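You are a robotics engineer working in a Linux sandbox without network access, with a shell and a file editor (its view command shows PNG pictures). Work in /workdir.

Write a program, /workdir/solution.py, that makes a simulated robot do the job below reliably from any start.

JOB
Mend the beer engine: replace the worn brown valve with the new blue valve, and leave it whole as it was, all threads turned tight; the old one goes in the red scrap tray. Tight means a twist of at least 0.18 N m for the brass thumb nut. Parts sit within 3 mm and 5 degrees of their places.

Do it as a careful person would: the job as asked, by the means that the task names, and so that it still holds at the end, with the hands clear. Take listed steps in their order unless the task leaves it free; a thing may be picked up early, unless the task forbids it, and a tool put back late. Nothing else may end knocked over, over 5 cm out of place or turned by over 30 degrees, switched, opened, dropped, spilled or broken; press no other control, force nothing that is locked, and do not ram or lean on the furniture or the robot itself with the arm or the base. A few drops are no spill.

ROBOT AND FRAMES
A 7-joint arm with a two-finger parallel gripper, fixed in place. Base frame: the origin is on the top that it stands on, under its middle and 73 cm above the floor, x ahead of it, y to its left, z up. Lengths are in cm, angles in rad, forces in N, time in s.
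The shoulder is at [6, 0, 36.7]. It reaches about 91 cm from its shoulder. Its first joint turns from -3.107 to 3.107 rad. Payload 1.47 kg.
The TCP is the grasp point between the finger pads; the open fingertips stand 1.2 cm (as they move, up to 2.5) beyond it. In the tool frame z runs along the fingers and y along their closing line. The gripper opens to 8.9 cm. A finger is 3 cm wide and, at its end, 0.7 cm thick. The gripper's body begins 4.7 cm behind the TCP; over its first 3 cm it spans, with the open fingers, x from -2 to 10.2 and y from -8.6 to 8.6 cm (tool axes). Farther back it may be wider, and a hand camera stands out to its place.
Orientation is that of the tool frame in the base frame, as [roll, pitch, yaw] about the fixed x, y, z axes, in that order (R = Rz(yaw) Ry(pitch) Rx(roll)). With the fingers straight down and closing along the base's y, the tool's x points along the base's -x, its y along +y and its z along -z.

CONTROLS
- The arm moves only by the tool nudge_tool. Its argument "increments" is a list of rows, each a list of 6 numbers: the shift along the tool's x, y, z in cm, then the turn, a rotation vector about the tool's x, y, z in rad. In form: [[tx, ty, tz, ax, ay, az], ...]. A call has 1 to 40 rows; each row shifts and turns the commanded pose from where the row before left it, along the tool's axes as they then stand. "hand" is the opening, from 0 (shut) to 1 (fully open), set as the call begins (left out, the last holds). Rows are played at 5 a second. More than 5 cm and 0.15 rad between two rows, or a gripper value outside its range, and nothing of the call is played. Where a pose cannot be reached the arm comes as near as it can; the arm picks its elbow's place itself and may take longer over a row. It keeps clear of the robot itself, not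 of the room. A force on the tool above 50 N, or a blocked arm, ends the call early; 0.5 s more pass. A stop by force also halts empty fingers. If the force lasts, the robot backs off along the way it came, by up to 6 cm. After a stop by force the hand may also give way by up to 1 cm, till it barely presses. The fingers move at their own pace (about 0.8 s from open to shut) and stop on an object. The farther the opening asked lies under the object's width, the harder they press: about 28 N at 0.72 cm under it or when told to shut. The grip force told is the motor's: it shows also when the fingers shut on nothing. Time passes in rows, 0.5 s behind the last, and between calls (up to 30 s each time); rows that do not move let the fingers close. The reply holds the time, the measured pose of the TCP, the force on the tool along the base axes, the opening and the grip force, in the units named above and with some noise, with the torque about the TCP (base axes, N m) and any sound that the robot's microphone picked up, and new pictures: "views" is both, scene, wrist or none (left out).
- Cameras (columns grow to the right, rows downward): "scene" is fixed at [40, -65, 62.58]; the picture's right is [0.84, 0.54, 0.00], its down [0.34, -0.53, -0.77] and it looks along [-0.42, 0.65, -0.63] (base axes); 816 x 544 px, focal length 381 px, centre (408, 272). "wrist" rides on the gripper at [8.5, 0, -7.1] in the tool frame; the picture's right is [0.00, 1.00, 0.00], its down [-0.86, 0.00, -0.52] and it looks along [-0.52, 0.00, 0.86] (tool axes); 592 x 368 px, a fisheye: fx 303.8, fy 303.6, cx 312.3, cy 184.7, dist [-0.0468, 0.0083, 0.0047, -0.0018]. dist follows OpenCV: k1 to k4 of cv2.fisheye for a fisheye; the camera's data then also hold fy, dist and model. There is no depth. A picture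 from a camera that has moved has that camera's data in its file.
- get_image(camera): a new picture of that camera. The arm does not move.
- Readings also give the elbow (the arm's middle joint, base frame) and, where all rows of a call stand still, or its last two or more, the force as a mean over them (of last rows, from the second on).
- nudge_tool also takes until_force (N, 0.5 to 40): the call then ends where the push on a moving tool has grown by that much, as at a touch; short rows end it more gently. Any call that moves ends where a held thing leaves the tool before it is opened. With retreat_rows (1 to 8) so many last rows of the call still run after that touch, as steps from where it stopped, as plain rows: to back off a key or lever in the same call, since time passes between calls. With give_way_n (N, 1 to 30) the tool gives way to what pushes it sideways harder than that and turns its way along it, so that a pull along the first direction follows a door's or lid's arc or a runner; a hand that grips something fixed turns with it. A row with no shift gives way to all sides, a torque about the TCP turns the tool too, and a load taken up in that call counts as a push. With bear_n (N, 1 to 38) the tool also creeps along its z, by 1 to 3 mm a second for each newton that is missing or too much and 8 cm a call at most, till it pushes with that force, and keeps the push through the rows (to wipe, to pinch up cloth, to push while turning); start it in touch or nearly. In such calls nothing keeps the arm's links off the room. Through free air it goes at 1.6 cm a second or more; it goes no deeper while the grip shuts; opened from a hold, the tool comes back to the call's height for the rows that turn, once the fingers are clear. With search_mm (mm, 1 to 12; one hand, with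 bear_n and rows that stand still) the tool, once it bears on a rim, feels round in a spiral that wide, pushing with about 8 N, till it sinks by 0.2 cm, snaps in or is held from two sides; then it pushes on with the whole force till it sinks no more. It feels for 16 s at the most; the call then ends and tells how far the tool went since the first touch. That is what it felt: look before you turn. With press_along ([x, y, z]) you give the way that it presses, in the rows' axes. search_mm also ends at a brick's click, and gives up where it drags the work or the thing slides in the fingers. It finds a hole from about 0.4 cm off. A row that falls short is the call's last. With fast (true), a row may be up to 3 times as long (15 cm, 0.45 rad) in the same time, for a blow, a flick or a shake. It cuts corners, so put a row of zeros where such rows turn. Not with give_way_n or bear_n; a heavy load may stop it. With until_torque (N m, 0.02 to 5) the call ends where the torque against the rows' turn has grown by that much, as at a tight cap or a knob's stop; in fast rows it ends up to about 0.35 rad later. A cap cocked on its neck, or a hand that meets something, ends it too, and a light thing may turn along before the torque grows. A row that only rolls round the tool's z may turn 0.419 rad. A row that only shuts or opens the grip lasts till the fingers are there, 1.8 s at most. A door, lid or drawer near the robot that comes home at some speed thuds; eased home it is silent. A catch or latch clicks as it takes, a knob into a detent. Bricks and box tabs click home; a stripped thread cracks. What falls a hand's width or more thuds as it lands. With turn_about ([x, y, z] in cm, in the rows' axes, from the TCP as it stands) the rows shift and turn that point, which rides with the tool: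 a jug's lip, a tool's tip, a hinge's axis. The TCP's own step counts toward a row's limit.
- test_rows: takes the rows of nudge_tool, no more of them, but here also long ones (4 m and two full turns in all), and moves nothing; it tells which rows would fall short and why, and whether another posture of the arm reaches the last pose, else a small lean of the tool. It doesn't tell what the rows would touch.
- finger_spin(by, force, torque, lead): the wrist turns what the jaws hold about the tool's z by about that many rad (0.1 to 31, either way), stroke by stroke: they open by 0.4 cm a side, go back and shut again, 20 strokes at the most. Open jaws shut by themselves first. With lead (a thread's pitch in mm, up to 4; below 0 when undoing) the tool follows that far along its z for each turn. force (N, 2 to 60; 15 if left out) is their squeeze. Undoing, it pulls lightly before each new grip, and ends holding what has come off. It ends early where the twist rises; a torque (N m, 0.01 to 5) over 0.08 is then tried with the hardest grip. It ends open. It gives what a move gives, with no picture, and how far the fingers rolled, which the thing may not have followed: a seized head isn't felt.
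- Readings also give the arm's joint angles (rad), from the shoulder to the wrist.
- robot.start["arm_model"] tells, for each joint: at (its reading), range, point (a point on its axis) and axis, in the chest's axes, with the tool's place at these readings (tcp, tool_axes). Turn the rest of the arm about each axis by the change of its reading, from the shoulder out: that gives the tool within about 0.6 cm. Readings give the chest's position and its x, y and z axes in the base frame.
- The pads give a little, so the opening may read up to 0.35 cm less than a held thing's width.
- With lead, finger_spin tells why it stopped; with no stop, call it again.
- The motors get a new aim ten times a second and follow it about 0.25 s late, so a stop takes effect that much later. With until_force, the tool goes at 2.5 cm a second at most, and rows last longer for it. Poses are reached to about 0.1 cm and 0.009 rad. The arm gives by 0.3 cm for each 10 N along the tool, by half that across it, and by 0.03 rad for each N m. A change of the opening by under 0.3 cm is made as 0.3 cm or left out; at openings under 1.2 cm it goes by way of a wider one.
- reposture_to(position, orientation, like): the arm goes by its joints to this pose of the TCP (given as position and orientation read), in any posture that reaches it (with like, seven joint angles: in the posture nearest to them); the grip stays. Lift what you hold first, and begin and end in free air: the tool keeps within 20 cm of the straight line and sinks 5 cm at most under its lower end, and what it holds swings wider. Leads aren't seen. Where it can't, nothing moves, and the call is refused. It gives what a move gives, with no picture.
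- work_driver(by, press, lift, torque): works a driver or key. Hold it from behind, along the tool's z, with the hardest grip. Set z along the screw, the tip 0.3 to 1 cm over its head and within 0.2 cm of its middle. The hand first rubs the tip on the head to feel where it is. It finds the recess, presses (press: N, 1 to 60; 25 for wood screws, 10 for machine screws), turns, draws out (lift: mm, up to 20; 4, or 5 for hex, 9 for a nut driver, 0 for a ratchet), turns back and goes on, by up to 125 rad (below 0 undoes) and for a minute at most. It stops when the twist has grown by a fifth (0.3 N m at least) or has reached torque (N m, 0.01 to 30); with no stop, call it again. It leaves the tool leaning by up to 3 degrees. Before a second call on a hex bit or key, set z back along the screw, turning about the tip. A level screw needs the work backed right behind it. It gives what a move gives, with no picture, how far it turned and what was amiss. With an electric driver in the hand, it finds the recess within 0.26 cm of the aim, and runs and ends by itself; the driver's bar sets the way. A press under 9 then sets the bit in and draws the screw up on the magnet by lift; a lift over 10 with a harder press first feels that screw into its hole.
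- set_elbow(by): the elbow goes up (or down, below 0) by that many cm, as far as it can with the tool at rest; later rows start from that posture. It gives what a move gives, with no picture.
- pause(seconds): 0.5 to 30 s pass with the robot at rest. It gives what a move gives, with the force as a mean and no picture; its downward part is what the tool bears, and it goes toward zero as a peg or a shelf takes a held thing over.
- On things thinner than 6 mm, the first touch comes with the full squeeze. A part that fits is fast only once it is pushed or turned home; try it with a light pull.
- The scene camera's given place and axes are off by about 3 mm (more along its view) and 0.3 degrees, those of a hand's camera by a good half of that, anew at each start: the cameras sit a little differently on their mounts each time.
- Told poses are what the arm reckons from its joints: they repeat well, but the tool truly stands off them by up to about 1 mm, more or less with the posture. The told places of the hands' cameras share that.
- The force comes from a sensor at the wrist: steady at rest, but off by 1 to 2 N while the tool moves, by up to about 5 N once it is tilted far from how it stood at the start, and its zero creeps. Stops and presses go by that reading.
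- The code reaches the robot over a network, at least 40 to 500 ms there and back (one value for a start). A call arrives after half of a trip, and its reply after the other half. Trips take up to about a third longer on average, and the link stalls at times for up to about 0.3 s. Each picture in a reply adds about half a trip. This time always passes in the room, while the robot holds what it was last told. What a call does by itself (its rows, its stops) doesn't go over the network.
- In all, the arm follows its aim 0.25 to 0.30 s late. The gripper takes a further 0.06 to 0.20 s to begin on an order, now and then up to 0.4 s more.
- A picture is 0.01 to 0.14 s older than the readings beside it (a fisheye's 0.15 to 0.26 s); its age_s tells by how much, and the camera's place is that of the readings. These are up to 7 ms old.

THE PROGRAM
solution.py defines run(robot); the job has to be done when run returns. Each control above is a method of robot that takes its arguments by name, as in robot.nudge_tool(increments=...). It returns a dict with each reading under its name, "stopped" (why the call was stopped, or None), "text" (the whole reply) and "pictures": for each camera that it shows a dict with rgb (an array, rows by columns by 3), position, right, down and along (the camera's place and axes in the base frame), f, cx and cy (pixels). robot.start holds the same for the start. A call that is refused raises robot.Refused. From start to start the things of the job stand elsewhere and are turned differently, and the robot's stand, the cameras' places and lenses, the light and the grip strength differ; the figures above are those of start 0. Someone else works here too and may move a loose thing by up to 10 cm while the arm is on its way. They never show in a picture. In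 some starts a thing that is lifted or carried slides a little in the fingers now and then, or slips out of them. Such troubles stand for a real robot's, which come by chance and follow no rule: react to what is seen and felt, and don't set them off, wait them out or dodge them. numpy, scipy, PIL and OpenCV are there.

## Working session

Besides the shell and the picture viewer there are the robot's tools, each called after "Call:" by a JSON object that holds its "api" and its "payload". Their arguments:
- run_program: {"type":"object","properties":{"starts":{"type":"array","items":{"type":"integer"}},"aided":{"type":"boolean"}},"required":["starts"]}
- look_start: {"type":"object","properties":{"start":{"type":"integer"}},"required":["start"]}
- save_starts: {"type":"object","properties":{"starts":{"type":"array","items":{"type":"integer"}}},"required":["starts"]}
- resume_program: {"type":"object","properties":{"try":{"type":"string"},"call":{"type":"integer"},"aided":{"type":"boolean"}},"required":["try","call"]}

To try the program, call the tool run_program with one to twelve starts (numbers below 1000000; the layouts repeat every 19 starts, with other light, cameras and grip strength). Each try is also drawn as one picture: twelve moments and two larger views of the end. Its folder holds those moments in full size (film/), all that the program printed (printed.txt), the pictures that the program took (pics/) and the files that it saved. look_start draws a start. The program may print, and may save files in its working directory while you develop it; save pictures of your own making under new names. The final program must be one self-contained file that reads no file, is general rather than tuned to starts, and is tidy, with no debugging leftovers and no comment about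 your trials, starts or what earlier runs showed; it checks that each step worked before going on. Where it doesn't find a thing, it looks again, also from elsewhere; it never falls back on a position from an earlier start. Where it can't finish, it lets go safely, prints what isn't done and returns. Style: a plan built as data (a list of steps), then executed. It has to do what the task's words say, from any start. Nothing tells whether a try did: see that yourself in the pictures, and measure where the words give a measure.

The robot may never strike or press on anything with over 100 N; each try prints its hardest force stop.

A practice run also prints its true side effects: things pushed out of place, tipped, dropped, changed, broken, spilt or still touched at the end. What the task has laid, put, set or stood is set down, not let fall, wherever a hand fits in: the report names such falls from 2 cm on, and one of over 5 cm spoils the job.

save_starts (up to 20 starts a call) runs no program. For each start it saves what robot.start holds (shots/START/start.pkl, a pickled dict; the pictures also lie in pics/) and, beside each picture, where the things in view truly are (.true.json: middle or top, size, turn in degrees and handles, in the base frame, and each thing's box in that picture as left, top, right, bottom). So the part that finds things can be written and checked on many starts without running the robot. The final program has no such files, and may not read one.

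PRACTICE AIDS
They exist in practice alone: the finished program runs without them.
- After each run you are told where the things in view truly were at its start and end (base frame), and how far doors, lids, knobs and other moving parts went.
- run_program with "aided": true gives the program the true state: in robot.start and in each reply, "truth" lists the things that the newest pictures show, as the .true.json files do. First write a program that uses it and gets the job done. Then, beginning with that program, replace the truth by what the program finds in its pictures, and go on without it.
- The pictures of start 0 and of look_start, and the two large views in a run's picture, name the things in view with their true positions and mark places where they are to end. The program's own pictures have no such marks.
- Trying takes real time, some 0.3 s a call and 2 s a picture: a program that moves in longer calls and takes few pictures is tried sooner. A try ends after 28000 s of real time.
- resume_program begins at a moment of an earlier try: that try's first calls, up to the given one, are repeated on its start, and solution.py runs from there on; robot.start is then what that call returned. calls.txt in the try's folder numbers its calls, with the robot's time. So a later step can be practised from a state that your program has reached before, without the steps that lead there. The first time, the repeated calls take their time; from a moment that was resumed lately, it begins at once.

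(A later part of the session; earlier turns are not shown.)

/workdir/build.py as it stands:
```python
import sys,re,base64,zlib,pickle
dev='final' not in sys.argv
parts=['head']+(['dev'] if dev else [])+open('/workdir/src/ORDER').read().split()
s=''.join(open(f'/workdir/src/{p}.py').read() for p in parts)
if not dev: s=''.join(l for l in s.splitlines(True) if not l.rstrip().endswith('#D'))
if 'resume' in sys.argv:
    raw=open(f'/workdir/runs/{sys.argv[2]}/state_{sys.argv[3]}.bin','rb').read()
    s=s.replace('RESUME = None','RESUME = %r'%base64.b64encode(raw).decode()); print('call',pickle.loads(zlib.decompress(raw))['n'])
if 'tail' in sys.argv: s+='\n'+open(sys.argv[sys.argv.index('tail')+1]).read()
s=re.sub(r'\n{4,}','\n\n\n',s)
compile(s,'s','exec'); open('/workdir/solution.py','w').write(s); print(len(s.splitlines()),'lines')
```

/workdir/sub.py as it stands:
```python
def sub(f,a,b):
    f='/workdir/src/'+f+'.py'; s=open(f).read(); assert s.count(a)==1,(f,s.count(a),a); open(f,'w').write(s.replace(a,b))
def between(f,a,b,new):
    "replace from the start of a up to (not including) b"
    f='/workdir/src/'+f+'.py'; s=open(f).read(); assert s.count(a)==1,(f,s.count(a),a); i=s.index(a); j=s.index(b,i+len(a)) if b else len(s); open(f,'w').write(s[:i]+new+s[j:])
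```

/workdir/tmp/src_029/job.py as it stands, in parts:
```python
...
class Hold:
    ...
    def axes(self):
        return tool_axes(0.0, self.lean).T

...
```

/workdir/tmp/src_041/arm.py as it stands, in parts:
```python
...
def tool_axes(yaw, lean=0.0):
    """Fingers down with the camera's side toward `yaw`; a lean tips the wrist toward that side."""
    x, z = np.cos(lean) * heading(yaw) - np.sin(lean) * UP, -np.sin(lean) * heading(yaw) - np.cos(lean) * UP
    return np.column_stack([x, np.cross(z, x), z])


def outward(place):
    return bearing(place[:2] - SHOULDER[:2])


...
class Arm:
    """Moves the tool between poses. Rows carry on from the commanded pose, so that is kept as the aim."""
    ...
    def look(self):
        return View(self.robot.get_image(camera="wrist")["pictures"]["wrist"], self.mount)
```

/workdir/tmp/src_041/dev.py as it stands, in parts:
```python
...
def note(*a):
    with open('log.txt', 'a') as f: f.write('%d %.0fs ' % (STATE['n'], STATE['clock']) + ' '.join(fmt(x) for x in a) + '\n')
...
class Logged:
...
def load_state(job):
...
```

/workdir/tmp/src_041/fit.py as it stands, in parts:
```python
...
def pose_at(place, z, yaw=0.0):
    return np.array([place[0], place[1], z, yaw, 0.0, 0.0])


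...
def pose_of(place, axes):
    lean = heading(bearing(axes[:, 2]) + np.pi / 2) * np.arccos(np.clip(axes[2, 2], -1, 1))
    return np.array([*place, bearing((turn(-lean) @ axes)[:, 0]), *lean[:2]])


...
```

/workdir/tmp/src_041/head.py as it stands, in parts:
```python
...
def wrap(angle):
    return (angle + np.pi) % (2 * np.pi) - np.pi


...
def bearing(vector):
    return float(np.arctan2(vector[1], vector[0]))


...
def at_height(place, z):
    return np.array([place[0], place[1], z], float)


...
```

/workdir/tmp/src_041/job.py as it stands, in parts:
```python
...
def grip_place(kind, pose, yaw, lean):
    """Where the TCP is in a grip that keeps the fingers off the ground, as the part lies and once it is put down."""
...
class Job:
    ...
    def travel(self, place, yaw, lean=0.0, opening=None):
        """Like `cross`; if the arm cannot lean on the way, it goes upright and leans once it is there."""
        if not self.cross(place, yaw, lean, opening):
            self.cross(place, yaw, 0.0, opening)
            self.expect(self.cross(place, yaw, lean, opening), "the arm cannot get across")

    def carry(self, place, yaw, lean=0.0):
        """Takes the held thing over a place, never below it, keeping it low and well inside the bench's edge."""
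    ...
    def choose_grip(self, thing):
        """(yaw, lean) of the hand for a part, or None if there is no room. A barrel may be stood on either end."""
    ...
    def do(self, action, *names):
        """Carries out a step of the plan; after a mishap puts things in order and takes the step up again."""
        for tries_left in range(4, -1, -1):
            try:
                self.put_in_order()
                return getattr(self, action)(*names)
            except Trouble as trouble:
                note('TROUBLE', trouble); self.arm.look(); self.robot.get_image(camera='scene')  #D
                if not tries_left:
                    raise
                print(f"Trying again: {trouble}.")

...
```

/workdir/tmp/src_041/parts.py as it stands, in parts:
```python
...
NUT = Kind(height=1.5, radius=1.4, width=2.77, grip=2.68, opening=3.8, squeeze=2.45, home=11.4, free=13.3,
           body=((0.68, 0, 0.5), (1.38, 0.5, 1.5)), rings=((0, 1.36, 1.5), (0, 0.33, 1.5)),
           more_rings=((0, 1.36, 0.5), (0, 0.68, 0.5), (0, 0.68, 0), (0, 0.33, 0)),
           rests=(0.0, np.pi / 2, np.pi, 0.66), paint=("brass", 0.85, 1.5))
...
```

Call:
{"api": "run_program", "payload": {"starts": [200,201,202,203,204,205,206,207,208,209,210,211]}}

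```text
start 200: the program ran to its end; ended at 1339 s after 880 calls; force stops 0; side effects: none; picture: runs/041_start200/film.png
truly, at the start (base frame, cm): blue valve middle [30.8, -9.6, 1.2], turned 142.0 degrees; clear barrel middle [41.9, -7.5, 6.2], turned 135.0 degrees; piston middle [41.9, -7.5, 8.7], turned 135.0 degrees; top plate middle [41.9, -7.5, 11.4], turned 135.0 degrees; brass thumb nut middle [45.2, -10.8, 12.1], turned 135.0 degrees; brass thumb nut middle [38.7, -4.3, 12.1], turned 135.0 degrees; scrap tray top [26.6, 5.8, 0.4], turned -28.0 degrees
truly, at the end (base frame, cm): clear barrel middle [42.0, -7.7, 6.2], turned 135.0 degrees; piston middle [41.9, -7.6, 8.7], turned 135.0 degrees; top plate middle [41.9, -7.6, 11.4], turned 135.0 degrees; brass thumb nut middle [45.2, -10.8, 12.1], turned -10.0 degrees; brass thumb nut middle [38.7, -4.3, 12.1], turned -66.0 degrees; worn brown valve middle [28.6, 4.7, 1.6], turned 137.0 degrees; scrap tray top [26.6, 5.8, 0.4], turned -28.0 degrees; leaflet middle [28.7, -26.9, 13.3], turned 134.0 degrees; red scrap tray middle [26.6, 5.8, 1.4], turned -28.0 degrees
truly, parts that move: orange gas valve turns from 0 (shut) to 90 (open) degrees: 0 at the start, 0 to 0 on the way, 0 at the end
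The beer engine is mended.

start 201: the program ran to its end; ended at 1633 s after 1050 calls; force stops 0; side effects: none; picture: runs/041_start201/film.png
truly, at the start (base frame, cm): blue valve middle [26.9, 36.6, 1.2], turned 77.0 degrees; clear barrel middle [20.7, 21.7, 6.2], turned 45.0 degrees; piston middle [20.7, 21.7, 8.7], turned 45.0 degrees; top plate middle [20.7, 21.7, 11.4], turned 45.0 degrees; brass thumb nut middle [17.5, 18.5, 12.1], turned 45.0 degrees; brass thumb nut middle [24.0, 25.0, 12.1], turned 45.0 degrees; scrap tray top [38.0, 44.0, 0.4], turned 45.0 degrees
truly, at the end (base frame, cm): clear barrel middle [20.8, 21.7, 6.2], turned 45.0 degrees; piston middle [20.7, 21.7, 8.7], turned 45.0 degrees; top plate middle [20.8, 21.7, 11.4], turned 45.0 degrees; brass thumb nut middle [17.5, 18.5, 12.2], turned -121.0 degrees; brass thumb nut middle [24.0, 25.0, 12.2], turned 94.0 degrees; worn brown valve middle [38.0, 44.0, 1.6], turned 31.0 degrees; scrap tray top [38.0, 44.0, 0.4], turned 45.0 degrees; leaflet middle [8.5, 42.6, 13.3], turned 44.0 degrees; red scrap tray middle [38.0, 44.0, 1.4], turned 45.0 degrees
Trying again: the far nut slipped out of the fingers.
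The beer engine is mended.

start 202: the program ran to its end; ended at 985 s after 616 calls; force stops 0; side effects: none; picture: runs/041_start202/film.png
truly, at the start (base frame, cm): blue valve middle [23.7, -21.0, 1.2], turned -73.0 degrees; clear barrel middle [24.3, -35.0, 6.2], turned 90.0 degrees; piston middle [24.3, -35.0, 8.7], turned 90.0 degrees; top plate middle [24.3, -35.0, 11.4], turned 90.0 degrees; brass thumb nut middle [24.3, -39.6, 12.1], turned 90.0 degrees; brass thumb nut middle [24.3, -30.4, 12.1], turned 90.0 degrees; scrap tray top [25.6, -9.2, 0.4], turned 106.0 degrees; red scrap tray middle [25.6, -9.2, 1.4], turned 106.0 degrees
truly, at the end (base frame, cm): clear barrel middle [24.3, -35.1, 6.2], turned 90.0 degrees; piston middle [24.3, -35.1, 8.7], turned 90.0 degrees; top plate middle [24.3, -35.0, 11.4], turned 90.0 degrees; brass thumb nut middle [23.3, -22.4, 0.8], turned 32.0 degrees; brass thumb nut middle [31.1, -25.0, 0.8], turned -105.0 degrees; worn brown valve middle [26.4, -11.5, 1.6], turned 93.0 degrees; scrap tray top [25.6, -9.2, 0.4], turned 106.0 degrees; red scrap tray middle [25.6, -9.2, 1.4], turned 106.0 degrees; leaflet middle [2.6, -35.6, 13.3], turned 87.0 degrees
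truly, parts that move: orange gas valve turns from 0 (shut) to 90 (open) degrees: 0 at the start, 0 to 0 on the way, 0 at the end
Trying again: the near nut slipped out of the fingers.
Trying again: the far nut slipped out of the fingers.
Trying again: the hand meets something on its way.
Trying again: the hand meets something on its way.
Trying again: the hand meets something on its way.
Stopped: the hand meets something on its way. Not done: run_on far nut; run_on near nut; tighten near nut; tighten far nut; tighten near nut; withdraw

start 203: the program ran to its end; ended at 1233 s after 847 calls; force stops 0; side effects: none; picture: runs/041_start203/film.png
truly, at the start (base frame, cm): blue valve middle [15.3, 36.4, 1.2], turned 161.0 degrees; clear barrel middle [20.7, 28.8, 6.2], turned 45.0 degrees; piston middle [20.7, 28.8, 8.7], turned 45.0 degrees; top plate middle [20.7, 28.8, 11.4], turned 45.0 degrees; brass thumb nut middle [17.5, 25.5, 12.1], turned 45.0 degrees; brass thumb nut middle [24.0, 32.0, 12.1], turned 45.0 degrees; scrap tray top [38.0, 51.1, 0.4], turned 45.0 degrees; leaflet middle [3.1, 43.2, 13.3], turned 46.0 degrees
truly, at the end (base frame, cm): clear barrel middle [20.8, 28.9, 6.2], turned 45.0 degrees; piston middle [20.8, 28.8, 8.7], turned 45.0 degrees; top plate middle [20.8, 28.7, 11.4], turned 45.0 degrees; brass thumb nut middle [17.5, 25.5, 12.2], turned -130.0 degrees; brass thumb nut middle [24.0, 32.0, 12.2], turned -99.0 degrees; worn brown valve middle [38.3, 51.1, 1.6], turned 31.0 degrees; scrap tray top [38.0, 51.1, 0.4], turned 45.0 degrees; leaflet middle [3.1, 43.2, 13.3], turned 46.0 degrees; red scrap tray middle [38.0, 51.1, 1.4], turned 45.0 degrees
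The beer engine is mended.

start 204: the program ran to its end; ended at 1268 s after 830 calls; force stops 0; side effects: none; picture: runs/041_start204/film.png
truly, at the start (base frame, cm): blue valve middle [32.1, -35.6, 1.2], turned 45.0 degrees; clear barrel middle [28.8, -20.7, 6.2], turned -45.0 degrees; piston middle [28.8, -20.7, 8.7], turned -45.0 degrees; top plate middle [28.8, -20.7, 11.4], turned -45.0 degrees; brass thumb nut middle [25.5, -17.5, 12.1], turned -45.0 degrees; brass thumb nut middle [32.0, -24.0, 12.1], turned -45.0 degrees; scrap tray top [51.1, -38.0, 0.4], turned -45.0 degrees; leaflet middle [45.7, -4.5, 13.3], turned -41.0 degrees; red scrap tray middle [51.1, -38.0, 1.4], turned -45.0 degrees
truly, at the end (base frame, cm): clear barrel middle [28.7, -20.7, 6.2], turned -45.0 degrees; piston middle [28.8, -20.7, 8.7], turned -44.0 degrees; top plate middle [28.8, -20.8, 11.4], turned -45.0 degrees; brass thumb nut middle [25.5, -17.5, 12.2], turned 151.0 degrees; brass thumb nut middle [32.0, -24.0, 12.2], turned 169.0 degrees; worn brown valve middle [51.2, -38.1, 1.6], turned -59.0 degrees; scrap tray top [51.1, -38.0, 0.4], turned -45.0 degrees; leaflet middle [45.7, -4.5, 13.3], turned -41.0 degrees; red scrap tray middle [51.1, -38.0, 1.4], turned -45.0 degrees
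The beer engine is mended.

start 205: the program ran to its end; ended at 1423 s after 844 calls; force stops 0; side effects: none; picture: runs/041_start205/film.png
truly, at the start (base frame, cm): blue valve middle [14.5, -43.0, 1.2], turned 42.0 degrees; clear barrel middle [5.7, -35.0, 6.2], turned -90.0 degrees; piston middle [5.7, -35.0, 8.7], turned -90.0 degrees; top plate middle [5.7, -35.0, 11.4], turned -90.0 degrees; brass thumb nut middle [5.7, -30.4, 12.1], turned -90.0 degrees; brass thumb nut middle [5.7, -39.6, 12.1], turned -90.0 degrees; scrap tray top [10.2, -55.2, 0.4], turned 22.0 degrees
truly, at the end (base frame, cm): clear barrel middle [5.8, -35.1, 6.2], turned -90.0 degrees; piston middle [5.8, -35.0, 8.7], turned -90.0 degrees; top plate middle [5.7, -35.0, 11.4], turned -90.0 degrees; brass thumb nut middle [5.7, -30.4, 12.2], turned 107.0 degrees; brass thumb nut middle [5.7, -39.6, 12.2], turned 122.0 degrees; worn brown valve middle [10.2, -55.2, 1.6], turned -81.0 degrees; scrap tray top [10.2, -55.2, 0.4], turned 22.0 degrees; leaflet middle [30.0, -34.5, 13.3], turned -89.0 degrees; red scrap tray middle [10.2, -55.2, 1.4], turned 22.0 degrees
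The beer engine is mended.

start 206: the program ran to its end; ended at 1412 s after 924 calls; force stops 0; side effects: none; picture: runs/041_start206/film.png
truly, at the start (base frame, cm): blue valve middle [33.6, 35.1, 1.2], turned 108.0 degrees; clear barrel middle [20.7, 28.8, 6.2], turned 45.0 degrees; piston middle [20.7, 28.8, 8.7], turned 45.0 degrees; top plate middle [20.7, 28.8, 11.4], turned 45.0 degrees; brass thumb nut middle [17.5, 25.5, 12.1], turned 45.0 degrees; brass thumb nut middle [24.0, 32.0, 12.1], turned 45.0 degrees; scrap tray top [38.7, 46.5, 0.4], turned -106.0 degrees; red scrap tray middle [38.7, 46.5, 1.4], turned -106.0 degrees
truly, at the end (base frame, cm): clear barrel middle [20.8, 28.8, 6.2], turned 45.0 degrees; piston middle [20.7, 28.8, 8.7], turned 46.0 degrees; top plate middle [20.8, 28.8, 11.4], turned 45.0 degrees; brass thumb nut middle [17.5, 25.5, 12.1], turned -132.0 degrees; brass thumb nut middle [24.0, 32.0, 12.1], turned -116.0 degrees; worn brown valve middle [38.8, 46.6, 1.6], turned 60.0 degrees; scrap tray top [38.7, 46.5, 0.4], turned -106.0 degrees; leaflet middle [5.2, 43.8, 13.3], turned 49.0 degrees; red scrap tray middle [38.7, 46.5, 1.4], turned -106.0 degrees
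The beer engine is mended.

start 207: the program ran to its end; ended at 1363 s after 917 calls; force stops 0; side effects: none; picture: runs/041_start207/film.png
truly, at the start (base frame, cm): blue valve middle [14.3, 34.4, 1.2], turned 29.0 degrees; clear barrel middle [20.7, 28.8, 6.2], turned 45.0 degrees; piston middle [20.7, 28.8, 8.7], turned 45.0 degrees; top plate middle [20.7, 28.8, 11.4], turned 45.0 degrees; brass thumb nut middle [17.5, 25.5, 12.1], turned 45.0 degrees; brass thumb nut middle [24.0, 32.0, 12.1], turned 45.0 degrees; scrap tray top [38.0, 51.1, 0.4], turned 45.0 degrees; leaflet middle [4.5, 43.7, 13.3], turned 46.0 degrees; red scrap tray middle [38.0, 51.1, 1.4], turned 45.0 degrees
truly, at the end (base frame, cm): clear barrel middle [20.8, 28.9, 6.2], turned 45.0 degrees; piston middle [20.7, 28.9, 8.7], turned 46.0 degrees; top plate middle [20.7, 28.8, 11.4], turned 45.0 degrees; brass thumb nut middle [17.5, 25.5, 12.2], turned -124.0 degrees; brass thumb nut middle [24.0, 32.0, 12.2], turned -98.0 degrees; worn brown valve middle [38.1, 51.1, 1.6], turned 31.0 degrees; scrap tray top [38.0, 51.1, 0.4], turned 45.0 degrees; leaflet middle [4.5, 43.7, 13.3], turned 46.0 degrees; red scrap tray middle [38.0, 51.1, 1.4], turned 45.0 degrees
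The beer engine is mended.

start 208: the program ran to its end; ended at 1416 s after 878 calls; force stops 0; side effects: none; picture: runs/041_start208/film.png
truly, at the start (base frame, cm): blue valve middle [39.8, -28.0, 1.2], turned -70.0 degrees; clear barrel middle [21.7, -20.7, 6.2], turned -45.0 degrees; piston middle [21.7, -20.7, 8.7], turned -45.0 degrees; top plate middle [21.7, -20.7, 11.4], turned -45.0 degrees; brass thumb nut middle [18.5, -17.5, 12.1], turned -45.0 degrees; brass thumb nut middle [25.0, -24.0, 12.1], turned -45.0 degrees; scrap tray top [35.6, -39.4, 0.4], turned 83.0 degrees; leaflet middle [42.5, -8.1, 13.3], turned -44.0 degrees
truly, at the end (base frame, cm): clear barrel middle [21.8, -20.7, 6.2], turned -14.0 degrees; piston middle [21.8, -20.7, 8.7], turned -44.0 degrees; top plate middle [21.7, -20.7, 11.4], turned -45.0 degrees; brass thumb nut middle [18.5, -17.5, 12.2], turned 152.0 degrees; brass thumb nut middle [25.0, -24.0, 12.2], turned 166.0 degrees; worn brown valve middle [36.1, -39.5, 1.6], turned -21.0 degrees; scrap tray top [35.6, -39.4, 0.4], turned 83.0 degrees; leaflet middle [42.5, -8.1, 13.3], turned -44.0 degrees; red scrap tray middle [35.6, -39.4, 1.4], turned 83.0 degrees
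Trying again: the near nut slipped out of the fingers.
The beer engine is mended.

start 209: the program ran to its end; ended at 1412 s after 938 calls; force stops 0; side effects: none; picture: runs/041_start209/film.png
truly, at the start (base frame, cm): blue valve middle [4.4, -20.5, 1.2], turned -26.0 degrees; clear barrel middle [5.7, -35.0, 6.2], turned -90.0 degrees; piston middle [5.7, -35.0, 8.7], turned -90.0 degrees; top plate middle [5.7, -35.0, 11.4], turned -90.0 degrees; brass thumb nut middle [5.7, -30.4, 12.1], turned -90.0 degrees; brass thumb nut middle [5.7, -39.6, 12.1], turned -90.0 degrees; scrap tray top [4.9, -52.2, 0.4], turned -2.0 degrees; leaflet middle [29.4, -42.2, 13.3], turned -88.0 degrees
truly, at the end (base frame, cm): clear barrel middle [5.7, -34.9, 6.2], turned -90.0 degrees; piston middle [5.7, -34.9, 8.7], turned -90.0 degrees; top plate middle [5.7, -35.0, 11.4], turned -90.0 degrees; brass thumb nut middle [5.7, -30.4, 12.2], turned 98.0 degrees; brass thumb nut middle [5.7, -39.6, 12.2], turned 121.0 degrees; worn brown valve middle [4.8, -52.3, 1.6], turned -106.0 degrees; scrap tray top [4.9, -52.2, 0.4], turned -2.0 degrees; leaflet middle [29.4, -42.2, 13.3], turned -88.0 degrees; red scrap tray middle [4.9, -52.2, 1.4], turned -2.0 degrees
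The beer engine is mended.

start 210: the program ran to its end; ended at 1660 s after 1129 calls; force stops 0; side effects: none; picture: runs/041_start210/film.png
truly, at the start (base frame, cm): blue valve middle [36.8, 30.3, 1.2], turned 14.0 degrees; clear barrel middle [20.7, 28.8, 6.2], turned 45.0 degrees; piston middle [20.7, 28.8, 8.7], turned 45.0 degrees; top plate middle [20.7, 28.8, 11.4], turned 45.0 degrees; brass thumb nut middle [17.5, 25.5, 12.1], turned 45.0 degrees; brass thumb nut middle [24.0, 32.0, 12.1], turned 45.0 degrees; scrap tray top [37.4, 43.6, 0.4], turned -25.0 degrees; leaflet middle [8.1, 47.6, 13.3], turned 52.0 degrees
truly, at the end (base frame, cm): clear barrel middle [20.8, 28.7, 6.2], turned -168.0 degrees; piston middle [20.8, 28.8, 8.7], turned 45.0 degrees; top plate middle [20.8, 28.7, 11.4], turned 45.0 degrees; brass thumb nut middle [17.5, 25.5, 12.2], turned -146.0 degrees; brass thumb nut middle [24.0, 32.0, 12.2], turned -94.0 degrees; worn brown valve middle [37.4, 43.8, 1.6], turned 51.0 degrees; scrap tray top [37.4, 43.6, 0.4], turned -25.0 degrees; leaflet middle [8.1, 47.6, 13.3], turned 52.0 degrees; red scrap tray middle [37.4, 43.6, 1.4], turned -25.0 degrees
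Trying again: the barrel slipped out of the fingers.
Trying again: the barrel slipped out of the fingers.
The beer engine is mended.

start 211: the program ran to its end; ended at 1744 s after 1016 calls; force stops 0; side effects: none; picture: runs/041_start211/film.png
truly, at the start (base frame, cm): blue valve middle [38.4, -16.0, 1.2], turned -164.0 degrees; clear barrel middle [28.8, -20.7, 6.2], turned -45.0 degrees; piston middle [28.8, -20.7, 8.7], turned -45.0 degrees; top plate middle [28.8, -20.7, 11.4], turned -45.0 degrees; brass thumb nut middle [25.5, -17.5, 12.1], turned -45.0 degrees; brass thumb nut middle [32.0, -24.0, 12.1], turned -45.0 degrees; scrap tray top [51.1, -38.0, 0.4], turned -45.0 degrees; leaflet middle [41.4, 0.0, 13.3], turned -45.0 degrees
truly, at the end (base frame, cm): clear barrel middle [28.8, -20.8, 6.2], turned -45.0 degrees; piston middle [28.8, -20.7, 8.7], turned -44.0 degrees; top plate middle [28.8, -20.7, 11.4], turned -45.0 degrees; brass thumb nut middle [25.5, -17.5, 12.2], turned 149.0 degrees; brass thumb nut middle [32.0, -24.0, 12.2], turned 22.0 degrees; worn brown valve middle [51.2, -38.0, 1.6], turned -59.0 degrees; scrap tray top [51.1, -38.0, 0.4], turned -45.0 degrees; leaflet middle [41.4, 0.0, 13.3], turned -45.0 degrees; red scrap tray middle [51.1, -38.0, 1.4], turned -45.0 degrees
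Trying again: the far nut slipped out of the fingers.
The beer engine is mended.
```

```bash
cd /workdir; tail -42 runs/041_start202/calls.txt | awk '{printf "%s:%s:%s  ", $1,$2,substr($4,1,5)}'; echo; ls runs/041_start202/film; ls runs/041_start202/pics | tail -6
```

```text
574:949.9:repos  575:954.0:nudge  576:955.8:nudge  577:956.0:get_i  578:957.5:test_  579:957.7:test_  580:957.9:test_  581:958.1:test_  582:958.3:test_  583:958.5:test_  584:958.8:test_  585:960.2:nudge  586:961.6:repos  587:966.0:nudge  588:966.2:test_  589:966.4:test_  590:966.6:test_  591:966.8:test_  592:967.0:test_  593:967.3:test_  594:967.5:test_  595:969.6:nudge  596:969.8:test_  597:970.0:test_  598:970.2:test_  599:970.4:test_  600:970.6:test_  601:970.8:test_  602:971.1:test_  603:972.3:nudge  604:974.0:repos  605:977.2:nudge  606:977.4:test_  607:977.6:test_  608:977.8:test_  609:978.1:test_  610:978.3:test_  611:978.5:test_  612:978.7:test_  613:979.9:nudge  614:981.8:repos  615:985.2:nudge  
00_0s.png
01_46s.png
02_81s.png
03_109s.png
04_158s.png
05_233s.png
06_329s.png
07_459s.png
08_630s.png
09_738s.png
10_864s.png
11_985s.png
622_wrist.json
622_wrist.png
626_wrist.json
626_wrist.png
631_wrist.json
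631_wrist.png
```

View /workdir/runs/041_start202/film.png

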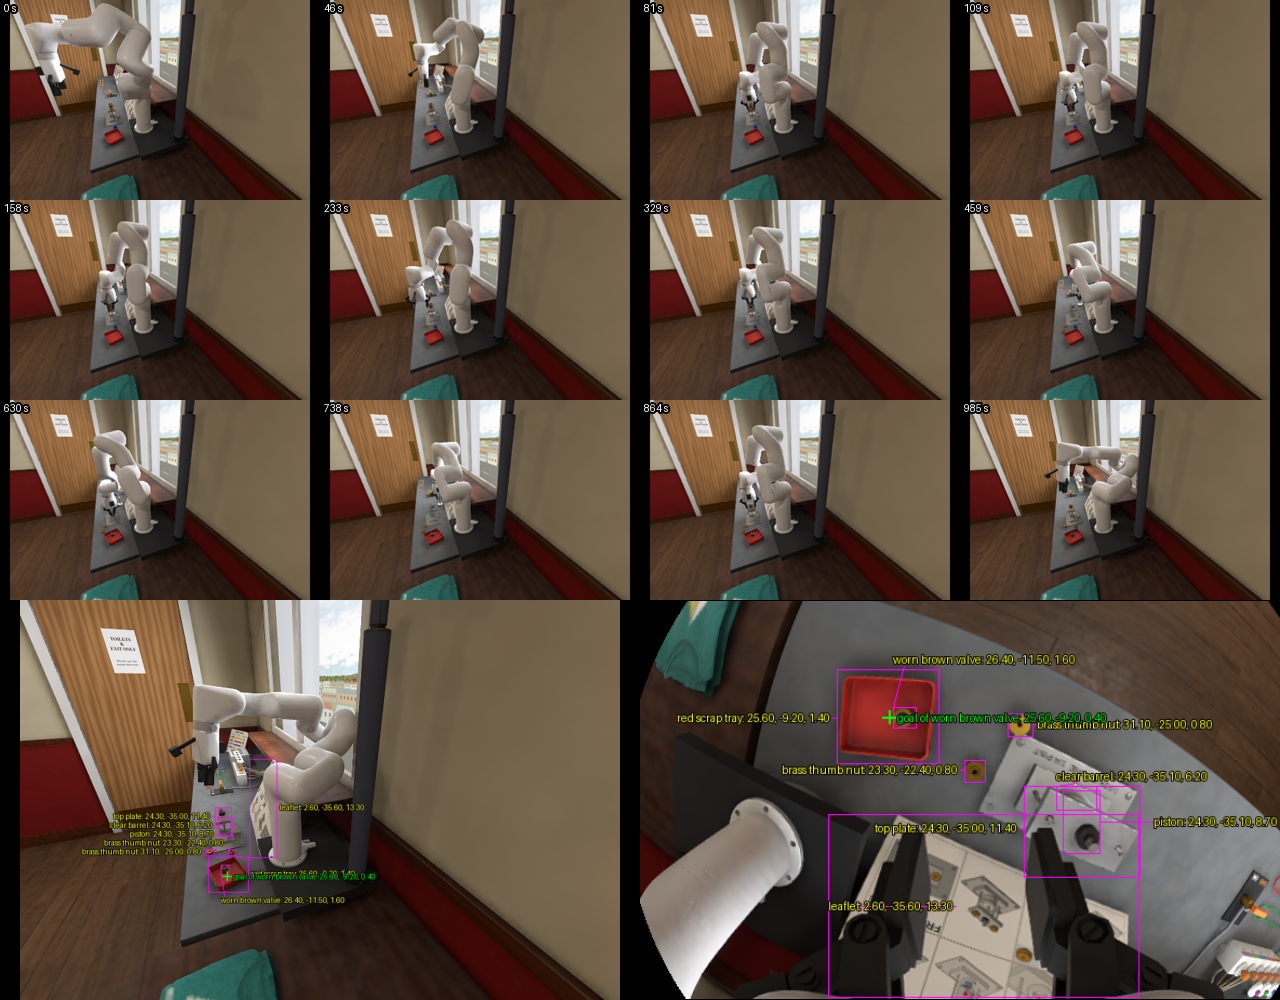

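```bash
cd /workdir && python3 - <<'EOF'
from sub import *
sub('job',"note('TROUBLE', trouble); self.arm.look(); self.robot.get_image(camera='scene')  #D","note('TROUBLE', trouble)  #D")
EOF
python3 build.py; sed -n 505,578p runs/041_start202/calls.txt | awk '{printf "%s:%s:%s  ", $1,$2,substr($4,1,5)}'
```

```text
2024 lines
505:843.6:nudge  506:844.7:nudge  507:845.9:nudge  508:847.0:nudge  509:848.1:nudge  510:851.6:nudge  511:852.5:nudge  512:853.7:nudge  513:854.8:nudge  514:855.9:nudge  515:857.0:nudge  516:858.2:nudge  517:864.1:nudge  518:866.0:nudge  519:866.9:nudge  520:868.2:nudge  521:869.4:nudge  522:870.5:nudge  523:870.6:get_i  524:871.8:nudge  525:873.9:nudge  526:874.8:nudge  527:881.0:nudge  528:882.1:nudge  529:883.4:nudge  530:884.5:nudge  531:885.6:nudge  532:886.8:nudge  533:887.0:get_i  534:888.0:nudge  535:889.9:nudge  536:891.0:nudge  537:892.1:nudge  538:893.2:nudge  539:894.3:nudge  540:895.5:nudge  541:895.6:get_i  542:896.9:nudge  543:898.0:nudge  544:899.1:nudge  545:900.3:nudge  546:901.4:nudge  547:902.9:nudge  548:903.1:get_i  549:908.8:nudge  550:910.8:nudge  551:912.1:nudge  552:914.0:nudge  553:915.5:repos  554:917.0:nudge  555:918.3:nudge  556:918.5:get_i  557:922.2:nudge  558:923.5:nudge  559:923.7:get_i  560:925.0:repos  561:931.1:nudge  562:932.4:nudge  563:932.6:get_i  564:935.1:nudge  565:936.7:repos  566:938.2:nudge  567:939.7:nudge  568:939.9:get_i  569:941.1:nudge  570:945.3:nudge  571:947.0:nudge  572:947.2:get_i  573:948.7:nudge  574:949.9:repos  575:954.0:nudge  576:955.8:nudge  577:956.0:get_i  578:957.5:test_  
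```

Call:
{"api": "run_program", "payload": {"starts": [202], "aided": true}}

```text
start 202: the program ran to its end; ended at 1406 s after 878 calls; force stops 0; side effects: none; picture: runs/042_start202/film.png
truly, at the start (base frame, cm): blue valve middle [23.7, -21.0, 1.2], turned -73.0 degrees; clear barrel middle [24.3, -35.0, 6.2], turned 90.0 degrees; piston middle [24.3, -35.0, 8.7], turned 90.0 degrees; top plate middle [24.3, -35.0, 11.4], turned 90.0 degrees; brass thumb nut middle [24.3, -39.6, 12.1], turned 90.0 degrees; brass thumb nut middle [24.3, -30.4, 12.1], turned 90.0 degrees; scrap tray top [25.6, -9.2, 0.4], turned 106.0 degrees; red scrap tray middle [25.6, -9.2, 1.4], turned 106.0 degrees
truly, at the end (base frame, cm): clear barrel middle [24.3, -35.1, 6.2], turned 90.0 degrees; piston middle [24.3, -35.1, 8.7], turned 90.0 degrees; top plate middle [24.2, -35.1, 11.4], turned 90.0 degrees; brass thumb nut middle [24.3, -39.6, 12.2], turned -60.0 degrees; brass thumb nut middle [24.3, -30.4, 12.2], turned -85.0 degrees; worn brown valve middle [26.1, -11.4, 1.6], turned 96.0 degrees; scrap tray top [25.6, -9.2, 0.4], turned 106.0 degrees; leaflet middle [2.6, -35.6, 13.3], turned 87.0 degrees; red scrap tray middle [25.6, -9.2, 1.4], turned 106.0 degrees
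truly, parts that move: orange gas valve turns from 0 (shut) to 90 (open) degrees: 0 at the start, 0 to 0 on the way, 0 at the end
Trying again: the near nut slipped out of the fingers.
The beer engine is mended.
```

```bash
cd /workdir; cat build.py; grep -n "park near nut\|park far nut\|down near\|down far\|== 13" runs/042_start202/log.txt | cut -c1-150; ls runs/042_start202/*.bin | tr '\n' ' '
```

```text
import sys,re,base64,zlib,pickle
dev='final' not in sys.argv
parts=['head']+(['dev'] if dev else [])+open('/workdir/src/ORDER').read().split()
s=''.join(open(f'/workdir/src/{p}.py').read() for p in parts)
if not dev: s=''.join(l for l in s.splitlines(True) if not l.rstrip().endswith('#D'))
if 'resume' in sys.argv:
    raw=open(f'/workdir/runs/{sys.argv[2]}/state_{sys.argv[3]}.bin','rb').read()
    s=s.replace('RESUME = None','RESUME = %r'%base64.b64encode(raw).decode()); print('call',pickle.loads(zlib.decompress(raw))['n'])
if 'tail' in sys.argv: s+='\n'+open(sys.argv[sys.argv.index('tail')+1]).read()
s=re.sub(r'\n{4,}','\n\n\n',s)
compile(s,'s','exec'); open('/workdir/solution.py','w').write(s); print(len(s.splitlines()),'lines')
28:85 166s park near nut [0.000 11.20 0.00] 1.05 4 0.80
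50:171 339s park far nut [-14.70 7.70 0.00] 0.00 3 0.80
53:179 362s down far nut [32.13 -20.41 -0.06 -1.57 0.000 -0.004] False [0.50 -0.20 0.30] T(-0.03 0.01 z0.0 t0 y144.0)
135:505 855s == 13 run_on far nut
runs/042_start202/state_0.bin runs/042_start202/state_1.bin runs/042_start202/state_10.bin runs/042_start202/state_11.bin runs/042_start202/state_12.bin runs/042_start202/state_13.bin runs/042_start202/state_14.bin runs/042_start202/state_15.bin runs/042_start202/state_16.bin runs/042_start202/state_17.bin runs/042_start202/state_18.bin runs/042_start202/state_2.bin runs/042_start202/state_3.bin runs/042_start202/state_4.bin runs/042_start202/state_5.bin runs/042_start202/state_6.bin runs/042_start202/state_7.bin runs/042_start202/state_8.bin runs/042_start202/state_9.bin 
```

```bash
cd /workdir && cat > exp/x202.py <<'EOF'
def run(robot):
    robot = Logged(robot)
    job = Job(robot)
    load_state(job)
    job.arm.aim, job.arm.aim_axes = job.arm.place, tool_axes(bearing(job.arm.axes[:, 0]))
    job.things['near nut'].pose = pose_at([31.1, -25.0], 0)
    nut = job.things['far nut']
    nut.pose, nut.last = None, pose_at([23.3, -22.4], 3)
    note('start', job.arm.place, np.array(robot.start['joint angles']))
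    try:
        job.do('withdraw')
    except Trouble as t:
        print('gave up', t)
    print(open('log.txt').read()[:5000])
EOF
python3 build.py resume 042_start202 13 tail exp/x202.py
```

```text
call 505
2039 lines
```

Call:
{"api": "resume_program", "payload": {"try": "041_start202", "call": 556, "aided": true}}

```text
start 202: the program ran to its end; ended at 1284 s after 250 calls; force stops 0; side effects: none; picture: runs/043_start202/film.png
truly, at the start (base frame, cm): blue valve middle [23.7, -21.0, 1.2], turned -73.0 degrees; clear barrel middle [24.3, -35.0, 6.2], turned 90.0 degrees; piston middle [24.3, -35.0, 8.7], turned 90.0 degrees; top plate middle [24.3, -35.0, 11.4], turned 90.0 degrees; brass thumb nut middle [24.3, -39.6, 12.1], turned 90.0 degrees; brass thumb nut middle [24.3, -30.4, 12.1], turned 90.0 degrees; scrap tray top [25.6, -9.2, 0.4], turned 106.0 degrees; red scrap tray middle [25.6, -9.2, 1.4], turned 106.0 degrees
truly, at the end (base frame, cm): clear barrel middle [24.3, -35.1, 6.2], turned 90.0 degrees; piston middle [24.3, -35.1, 8.7], turned 90.0 degrees; top plate middle [24.3, -35.1, 11.4], turned 90.0 degrees; brass thumb nut middle [24.9, -51.9, 0.8], turned -164.0 degrees; brass thumb nut middle [31.1, -25.0, 0.8], turned -105.0 degrees; worn brown valve middle [26.4, -11.5, 1.6], turned 93.0 degrees; scrap tray top [25.6, -9.2, 0.4], turned 106.0 degrees; leaflet middle [2.6, -35.6, 13.3], turned 87.0 degrees
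truly, parts that move: orange gas valve turns from 0 (shut) to 90 (open) degrees: 0 at the start, 0 to 0 on the way, 0 at the end
505 0s start [26.48 -25.10 27.03] [-0.88 -0.43 0.00 2.63 -0.003 0.94 0.002]
515 936s guess far nut 0.76 [31.68 -18.60 -0.34 -1.40 -0.02 -0.017] T(0.03 0.08 z0.0 t180 y73.0)
528 959s checked ((0.71 [31.60 -18.91 -0.008 0.00 -0.27 0.06])) T(0.05 0.21 z0.0 t180 y73.0)
528 959s grip far nut 23.43 -1.15 0.00
543 989s hold far nut [0.46 -0.00 2.97] 0.28 seen None w 2.81 H[0.03 -0.008 2.96]t180
543 989s park far nut [15.40 -0.000 0.00] 0.00 0 0.80
543 989s carry 48 [3.03 3.68 3.68 3.68 7.13 5.13 2.18 2.18 2.18 2.18 2.18 2.18 2.25 2.34 2.41 2.46]
550 1012s down far nut [24.19 -50.41 0.21 -1.57 0.001 0.003] False [0.20 0.10 -0.30] T(0.01 0.21 z0.0 t169 y79.0)
564 1035s guess far nut 0.72 [24.36 -50.39 -0.34 2.09 -0.12 -0.11] T(-0.08 0.19 z0.0 t180 y78.0)
575 1055s checked ((0.73 [24.24 -50.21 1.49 -0.000 0.015 3.15])) T(-0.04 0.11 z0.0 t180 y78.0)
598 1055s grip far nut 411.18 -0.87 0.65
622 1101s hold far nut [0.23 -0.00 1.83] -2.49 seen None w 2.74 H[1.15 0.017 3.01]t180
660 1101s lay [9.85 10.88 1.38] [-2.09 1.36 -0.78] 1.00
660 1101s carry 20 [4.48 4.51 4.13 3.96 3.31 2.56 2.56]
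666 1126s down far nut [35.18 -44.88 1.80 -2.09 1.36 -0.78] False [0.60 -0.10 0.50] T(-0.01 0.03 z0.0 t90 y150.0)
680 1151s guess far nut 0.56 [35.17 -44.78 1.61 -1.68 1.38 -0.80] T(0.01 0.02 z-0.2 t90 y150.0)
691 1173s checked ((0.68 [35.17 -44.78 1.43 -2.51 1.36 -0.82])) T(0.01 0.02 z-0.2 t90 y150.0)
695 1173s grip far nut 103.06 -1.12 0.65
719 1213s hold far nut [-1.19 -0.00 3.15] -0.93 seen None w 2.74 H[0.43 -0.011 4.08]t90
721 1213s park far nut [16.80 0.70 0.00] -1.05 0 0.80
721 1213s carry 14 [2.55 2.88 3.03 3.06 2.70]
727 1233s down far nut [25.04 -51.87 0.06 -2.62 0.002 -0.002] False [0.10 0.10 0.90] T(-0.14 -0.03 z0.0 t4 y-163.0)
741 1258s guess far nut 0.93 [24.83 -52.08 0.03 -0.000 -0.08 0.08] T(0.01 0.12 z0.0 t0 y-164.0)
754 1280s checked ((0.92 [24.90 -51.94 0.002 2.09 0.02 0.011])) T(-0.01 0.06 z0.0 t0 y-164.0)
```

```bash
cd /workdir && cat > exp/x202.py <<'EOF'
class Talk(Logged):
    def __getattr__(s, name):
        f = Logged.__getattr__(s, name)
        def call(**k):
            r = f(**k)
            if name == 'test_rows': print('  test', r['text'][:110].replace('\n', ' '))
            elif 'position' in r: print(name, len(k.get('increments', [])), r['clock'], r['position'], r['joint angles'], 'elbow', r['elbow'], r['stopped'], [l for l in r['text'].split('\n') if 'reach' in l])
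            return r
        return call
def run(robot):
    robot = Talk(robot)
    job = Job(robot)
    load_state(job)
    job.arm.aim, job.arm.aim_axes = job.arm.place, tool_axes(bearing(job.arm.axes[:, 0]))
    job.things['near nut'].pose = pose_at([31.1, -25.0], 0)
    nut = job.things['far nut']
    nut.pose = pose_of(np.array([23.3, -22.4, 1.5]), np.diag([1.0, -1, -1]))
    print('start', job.arm.place, robot.start['joint angles'])
    for _ in range(2):
        yaw, lean = job.choose_grip(nut)
        print('grip', wrap(yaw - outward(nut.pose)), lean)
        try:
            job.travel(at_height(grip_place(NUT, nut.pose, yaw, lean), 5.5), yaw, lean, 3.8)
            break
        except Trouble as t:
            print('trouble', t)
EOF
python3 build.py resume 042_start202 13 tail exp/x202.py
```

```text
call 505
2051 lines
```

Call:
{"api": "resume_program", "payload": {"try": "041_start202", "call": 577}}

```text
start 202: the program ran to its end; ended at 969 s after 16 calls; force stops 0; side effects: none; picture: runs/044_start202/film.png
truly, at the start (base frame, cm): blue valve middle [23.7, -21.0, 1.2], turned -73.0 degrees; clear barrel middle [24.3, -35.0, 6.2], turned 90.0 degrees; piston middle [24.3, -35.0, 8.7], turned 90.0 degrees; top plate middle [24.3, -35.0, 11.4], turned 90.0 degrees; brass thumb nut middle [24.3, -39.6, 12.1], turned 90.0 degrees; brass thumb nut middle [24.3, -30.4, 12.1], turned 90.0 degrees; scrap tray top [25.6, -9.2, 0.4], turned 106.0 degrees; red scrap tray middle [25.6, -9.2, 1.4], turned 106.0 degrees
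truly, at the end (base frame, cm): clear barrel middle [24.3, -35.1, 6.2], turned 90.0 degrees; piston middle [24.3, -35.1, 8.7], turned 90.0 degrees; top plate middle [24.3, -35.1, 11.4], turned 90.0 degrees; brass thumb nut middle [31.7, -18.5, 0.8], turned 73.0 degrees; brass thumb nut middle [31.1, -25.0, 0.8], turned -105.0 degrees; worn brown valve middle [26.4, -11.5, 1.6], turned 93.0 degrees; scrap tray top [25.6, -9.2, 0.4], turned 106.0 degrees; red scrap tray middle [25.6, -9.2, 1.4], turned 106.0 degrees; leaflet middle [2.6, -35.6, 13.3], turned 87.0 degrees
start [ 23.39 -22.41  10.92] [-0.457, -0.061, -0.482, 2.909, -0.105, 0.284, -2.025]
  test every row is in reach
  test every row is in reach
  test every row is in reach
  test every row is in reach
  test every row is in reach
  test every row is in reach
grip -1.0063612205319639 -0.9
nudge_tool 3 960.0 [23.49, -22.42, 18.97] [-0.538, -0.429, -0.419, 2.868, -0.272, 0.686, -1.897] elbow [-1.82, 2.2, 65.31] None []
reposture_to 0 961.5 [23.46, -22.42, 18.95] [-0.932, -0.398, 0.026, 2.873, 0.014, 0.667, -2.107] elbow [2.19, 5.29, 65.7] None []
nudge_tool 25 964.7 [23.79, -22.07, 19.05] [0.195, -1.058, -1.276, 2.779, -1.0, 1.115, -0.967] elbow [-17.3, -9.71, 52.39] stopped in row 6: the arm was blocked (forearm on something outside); the commanded pose is now the measured one []
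trouble the hand meets something on its way
  test every row is in reach
  test every row is in reach
  test every row is in reach
  test every row is in reach
  test every row is in reach
  test every row is in reach
grip -1.0063612205319639 -0.9
nudge_tool 5 968.5 [23.75, -22.11, 24.44] [0.099, -1.026, -1.042, 2.733, -0.78, 1.192, -1.051] elbow [-17.09, -6.9, 54.09] stopped in row 4: the arm was blocked; the commanded pose is now the measured one []
trouble the hand meets something on its way
```

```bash
cd /workdir
grep -l "blocked" runs/0[234]*/log.txt | while read f; do echo $f $(grep -c blocked $f) $(grep -m1 blocked $f | cut -c1-110); done
python3 - <<'EOF'
s=open('/workdir/exp/x202.py').read()
s=s.replace("""            print('trouble', t)
""","""            print('trouble', t)
            r = job.arm.reading = robot.set_elbow(by=30); print(r['text'][:300])
""").replace("if name == 'test_rows': print(","if name == 'test_rows': str(")
open('/workdir/exp/x202b.py','w').write(s)
EOF
python3 build.py resume 042_start202 13 tail exp/x202b.py
```

```text
runs/044_start202/log.txt 2 514 965s !! stopped in row 6: the arm was blocked (forearm on something outside); the commanded pose is now th
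call 505
2052 lines
```

Call:
{"api": "resume_program", "payload": {"try": "041_start202", "call": 577}}

```text
start 202: the program crashed; ended at 957 s after 1 calls; force stops 0; side effects: none; picture: runs/045_start202/film.png
truly, at the start (base frame, cm): blue valve middle [23.7, -21.0, 1.2], turned -73.0 degrees; clear barrel middle [24.3, -35.0, 6.2], turned 90.0 degrees; piston middle [24.3, -35.0, 8.7], turned 90.0 degrees; top plate middle [24.3, -35.0, 11.4], turned 90.0 degrees; brass thumb nut middle [24.3, -39.6, 12.1], turned 90.0 degrees; brass thumb nut middle [24.3, -30.4, 12.1], turned 90.0 degrees; scrap tray top [25.6, -9.2, 0.4], turned 106.0 degrees; red scrap tray middle [25.6, -9.2, 1.4], turned 106.0 degrees
truly, at the end (base frame, cm): clear barrel middle [24.3, -35.1, 6.2], turned 90.0 degrees; piston middle [24.3, -35.1, 8.7], turned 90.0 degrees; top plate middle [24.3, -35.1, 11.4], turned 90.0 degrees; brass thumb nut middle [31.7, -18.5, 0.8], turned 73.0 degrees; brass thumb nut middle [31.1, -25.0, 0.8], turned -105.0 degrees; worn brown valve middle [26.4, -11.5, 1.6], turned 93.0 degrees; scrap tray top [25.6, -9.2, 0.4], turned 106.0 degrees; red scrap tray middle [25.6, -9.2, 1.4], turned 106.0 degrees; leaflet middle [2.6, -35.6, 13.3], turned 87.0 degrees
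start [ 23.4  -22.39  10.9 ] [-0.457, -0.061, -0.482, 2.909, -0.105, 0.284, -2.025]
Traceback (most recent call last):
  File "solution.py", line 2045, in run
    yaw, lean = job.choose_grip(nut)
                ~~~~~~~~~~~~~~~^^^^^
  File "solution.py", line 1349, in choose_grip
    grips = [self.usual_grip(kind, pose, self.obstacles(thing), 0.3) for pose in poses]
             ~~~~~~~~~~~~~~~^^^^^^^^^^^^^^^^^^^^^^^^^^^^^^^^^^^^^^^^
  File "solution.py", line 1340, in usual_grip
    return self.best_grip(kind, pose, points, yaws, LEANS, room, limit)
           ~~~~~~~~~~~~~~^^^^^^^^^^^^^^^^^^^^^^^^^^^^^^^^^^^^^^^^^^^^^^
  File "solution.py", line 1329, in best_grip
    if gap > room and cost < best[0] and self.arm.can_lean(place, axes):
                                         ~~~~~~~~~~~~~~~~~^^^^^^^^^^^^^
  File "solution.py", line 830, in can_lean
    return abs(np.arcsin(axes[2, 0])) < SLIGHT_LEAN or self.can_reach(place + 8 * UP, place, axes)
                                                       ~~~~~~~~~~~~~~^^^^^^^^^^^^^^^^^^^^^^^^^^^^^
  File "solution.py", line 826, in can_reach
    return "every row is in reach" in self.robot.test_rows(increments=rows)["text"]
                                      ~~~~~~~~~~~~~~~~~~~~^^^^^^^^^^^^^^^^^
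  File "solution.py", line 2031, in call
    if name == 'test_rows': str('  test', r['text'][:110].replace('\n', ' '))
                            ~~~^^^^^^^^^^^^^^^^^^^^^^^^^^^^^^^^^^^^^^^^^^^^^^
TypeError: decoding str is not supported
```

```bash
cd /workdir && sed -i "s/if name == 'test_rows': .*/if name == 'test_rows': pass/" exp/x202.py exp/x202b.py && python3 build.py resume 042_start202 13 tail exp/x202b.py
```

```text
call 505
2052 lines
```

Call:
{"api": "resume_program", "payload": {"try": "041_start202", "call": 577}}

```text
start 202: the program ran to its end; ended at 976 s after 20 calls; force stops 0; side effects: none; picture: runs/046_start202/film.png
truly, at the start (base frame, cm): blue valve middle [23.7, -21.0, 1.2], turned -73.0 degrees; clear barrel middle [24.3, -35.0, 6.2], turned 90.0 degrees; piston middle [24.3, -35.0, 8.7], turned 90.0 degrees; top plate middle [24.3, -35.0, 11.4], turned 90.0 degrees; brass thumb nut middle [24.3, -39.6, 12.1], turned 90.0 degrees; brass thumb nut middle [24.3, -30.4, 12.1], turned 90.0 degrees; scrap tray top [25.6, -9.2, 0.4], turned 106.0 degrees; red scrap tray middle [25.6, -9.2, 1.4], turned 106.0 degrees
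truly, at the end (base frame, cm): clear barrel middle [24.3, -35.1, 6.2], turned 90.0 degrees; piston middle [24.3, -35.1, 8.7], turned 90.0 degrees; top plate middle [24.3, -35.1, 11.4], turned 90.0 degrees; brass thumb nut middle [31.7, -18.5, 0.8], turned 73.0 degrees; brass thumb nut middle [31.1, -25.0, 0.8], turned -105.0 degrees; worn brown valve middle [26.4, -11.5, 1.6], turned 93.0 degrees; scrap tray top [25.6, -9.2, 0.4], turned 106.0 degrees; red scrap tray middle [25.6, -9.2, 1.4], turned 106.0 degrees; leaflet middle [2.6, -35.6, 13.3], turned 87.0 degrees
start [ 23.4  -22.39  10.9 ] [-0.457, -0.061, -0.482, 2.909, -0.105, 0.284, -2.025]
grip -1.0063612205319639 -0.9
nudge_tool 3 959.8 [23.39, -22.38, 19.04] [-0.541, -0.436, -0.417, 2.871, -0.276, 0.688, -1.895] elbow [-2.02, 2.3, 65.29] None []
reposture_to 0 961.2 [23.41, -22.39, 19.03] [-0.927, -0.403, 0.021, 2.873, 0.012, 0.668, -2.103] elbow [2.11, 5.4, 65.71] None []
nudge_tool 25 965.9 [23.75, -22.28, 19.09] [0.159, -0.972, -1.25, 2.784, -0.941, 1.044, -0.998] elbow [-16.2, -8.61, 54.6] stopped in row 6: the arm was blocked (forearm on something outside); the commanded pose is now the measured one []
trouble the hand meets something on its way
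set_elbow 0 967.6 [23.74, -22.27, 19.06] [-0.503, -0.436, -0.524, 2.859, -0.136, 0.686, -1.602] elbow [-2.48, 1.7, 65.2] None ['out of reach, approached as far as the arm can: row 1']
clock: 967.6
position: [23.74, -22.27, 19.06]
orientation: [3.14, -0.127, 0.724]
wrist_force: [0.3, 0.3, 0.4]
ft_torque: [-0.04, 0.03, 0.0]
width: 3.77
grasp_force: 0.0
joint angles: [-0.503, -0.436, -0.524, 2.859, -0.136, 0.686, -1.602]
elbow: [-2.48, 1.7, 65.2]
out of reach, approached as far as t
grip -1.0063612205319639 -0.9
nudge_tool 1 970.2 [23.69, -22.27, 20.15] [-0.511, -0.475, -0.511, 2.847, -0.147, 0.735, -1.588] elbow [-3.4, 2.29, 64.9] None []
reposture_to 0 971.6 [23.72, -22.25, 20.14] [-0.822, -0.426, -0.164, 2.847, 0.089, 0.731, -1.763] elbow [0.3, 4.79, 65.51] None []
nudge_tool 22 973.9 [23.62, -22.36, 20.02] [0.171, -1.047, -1.234, 2.77, -0.955, 1.124, -0.974] elbow [-17.31, -9.1, 52.92] stopped in row 2: the arm was blocked; the commanded pose is now the measured one []
trouble the hand meets something on its way
set_elbow 0 975.8 [23.69, -22.32, 20.06] [-0.642, -0.443, -0.367, 2.847, -0.04, 0.726, -1.669] elbow [-1.59, 3.41, 65.3] None ['out of reach, approached as far as the arm can: row 1']
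clock: 975.8
position: [23.69, -22.32, 20.06]
orientation: [3.14, -0.127, 0.723]
wrist_force: [0.2, 0.3, 0.4]
ft_torque: [-0.06, 0.01, 0.0]
width: 3.77
grasp_force: 0.1
joint angles: [-0.642, -0.443, -0.367, 2.847, -0.04, 0.726, -1.669]
elbow: [-1.59, 3.41, 65.3]
out of reach, approached as far as t
```

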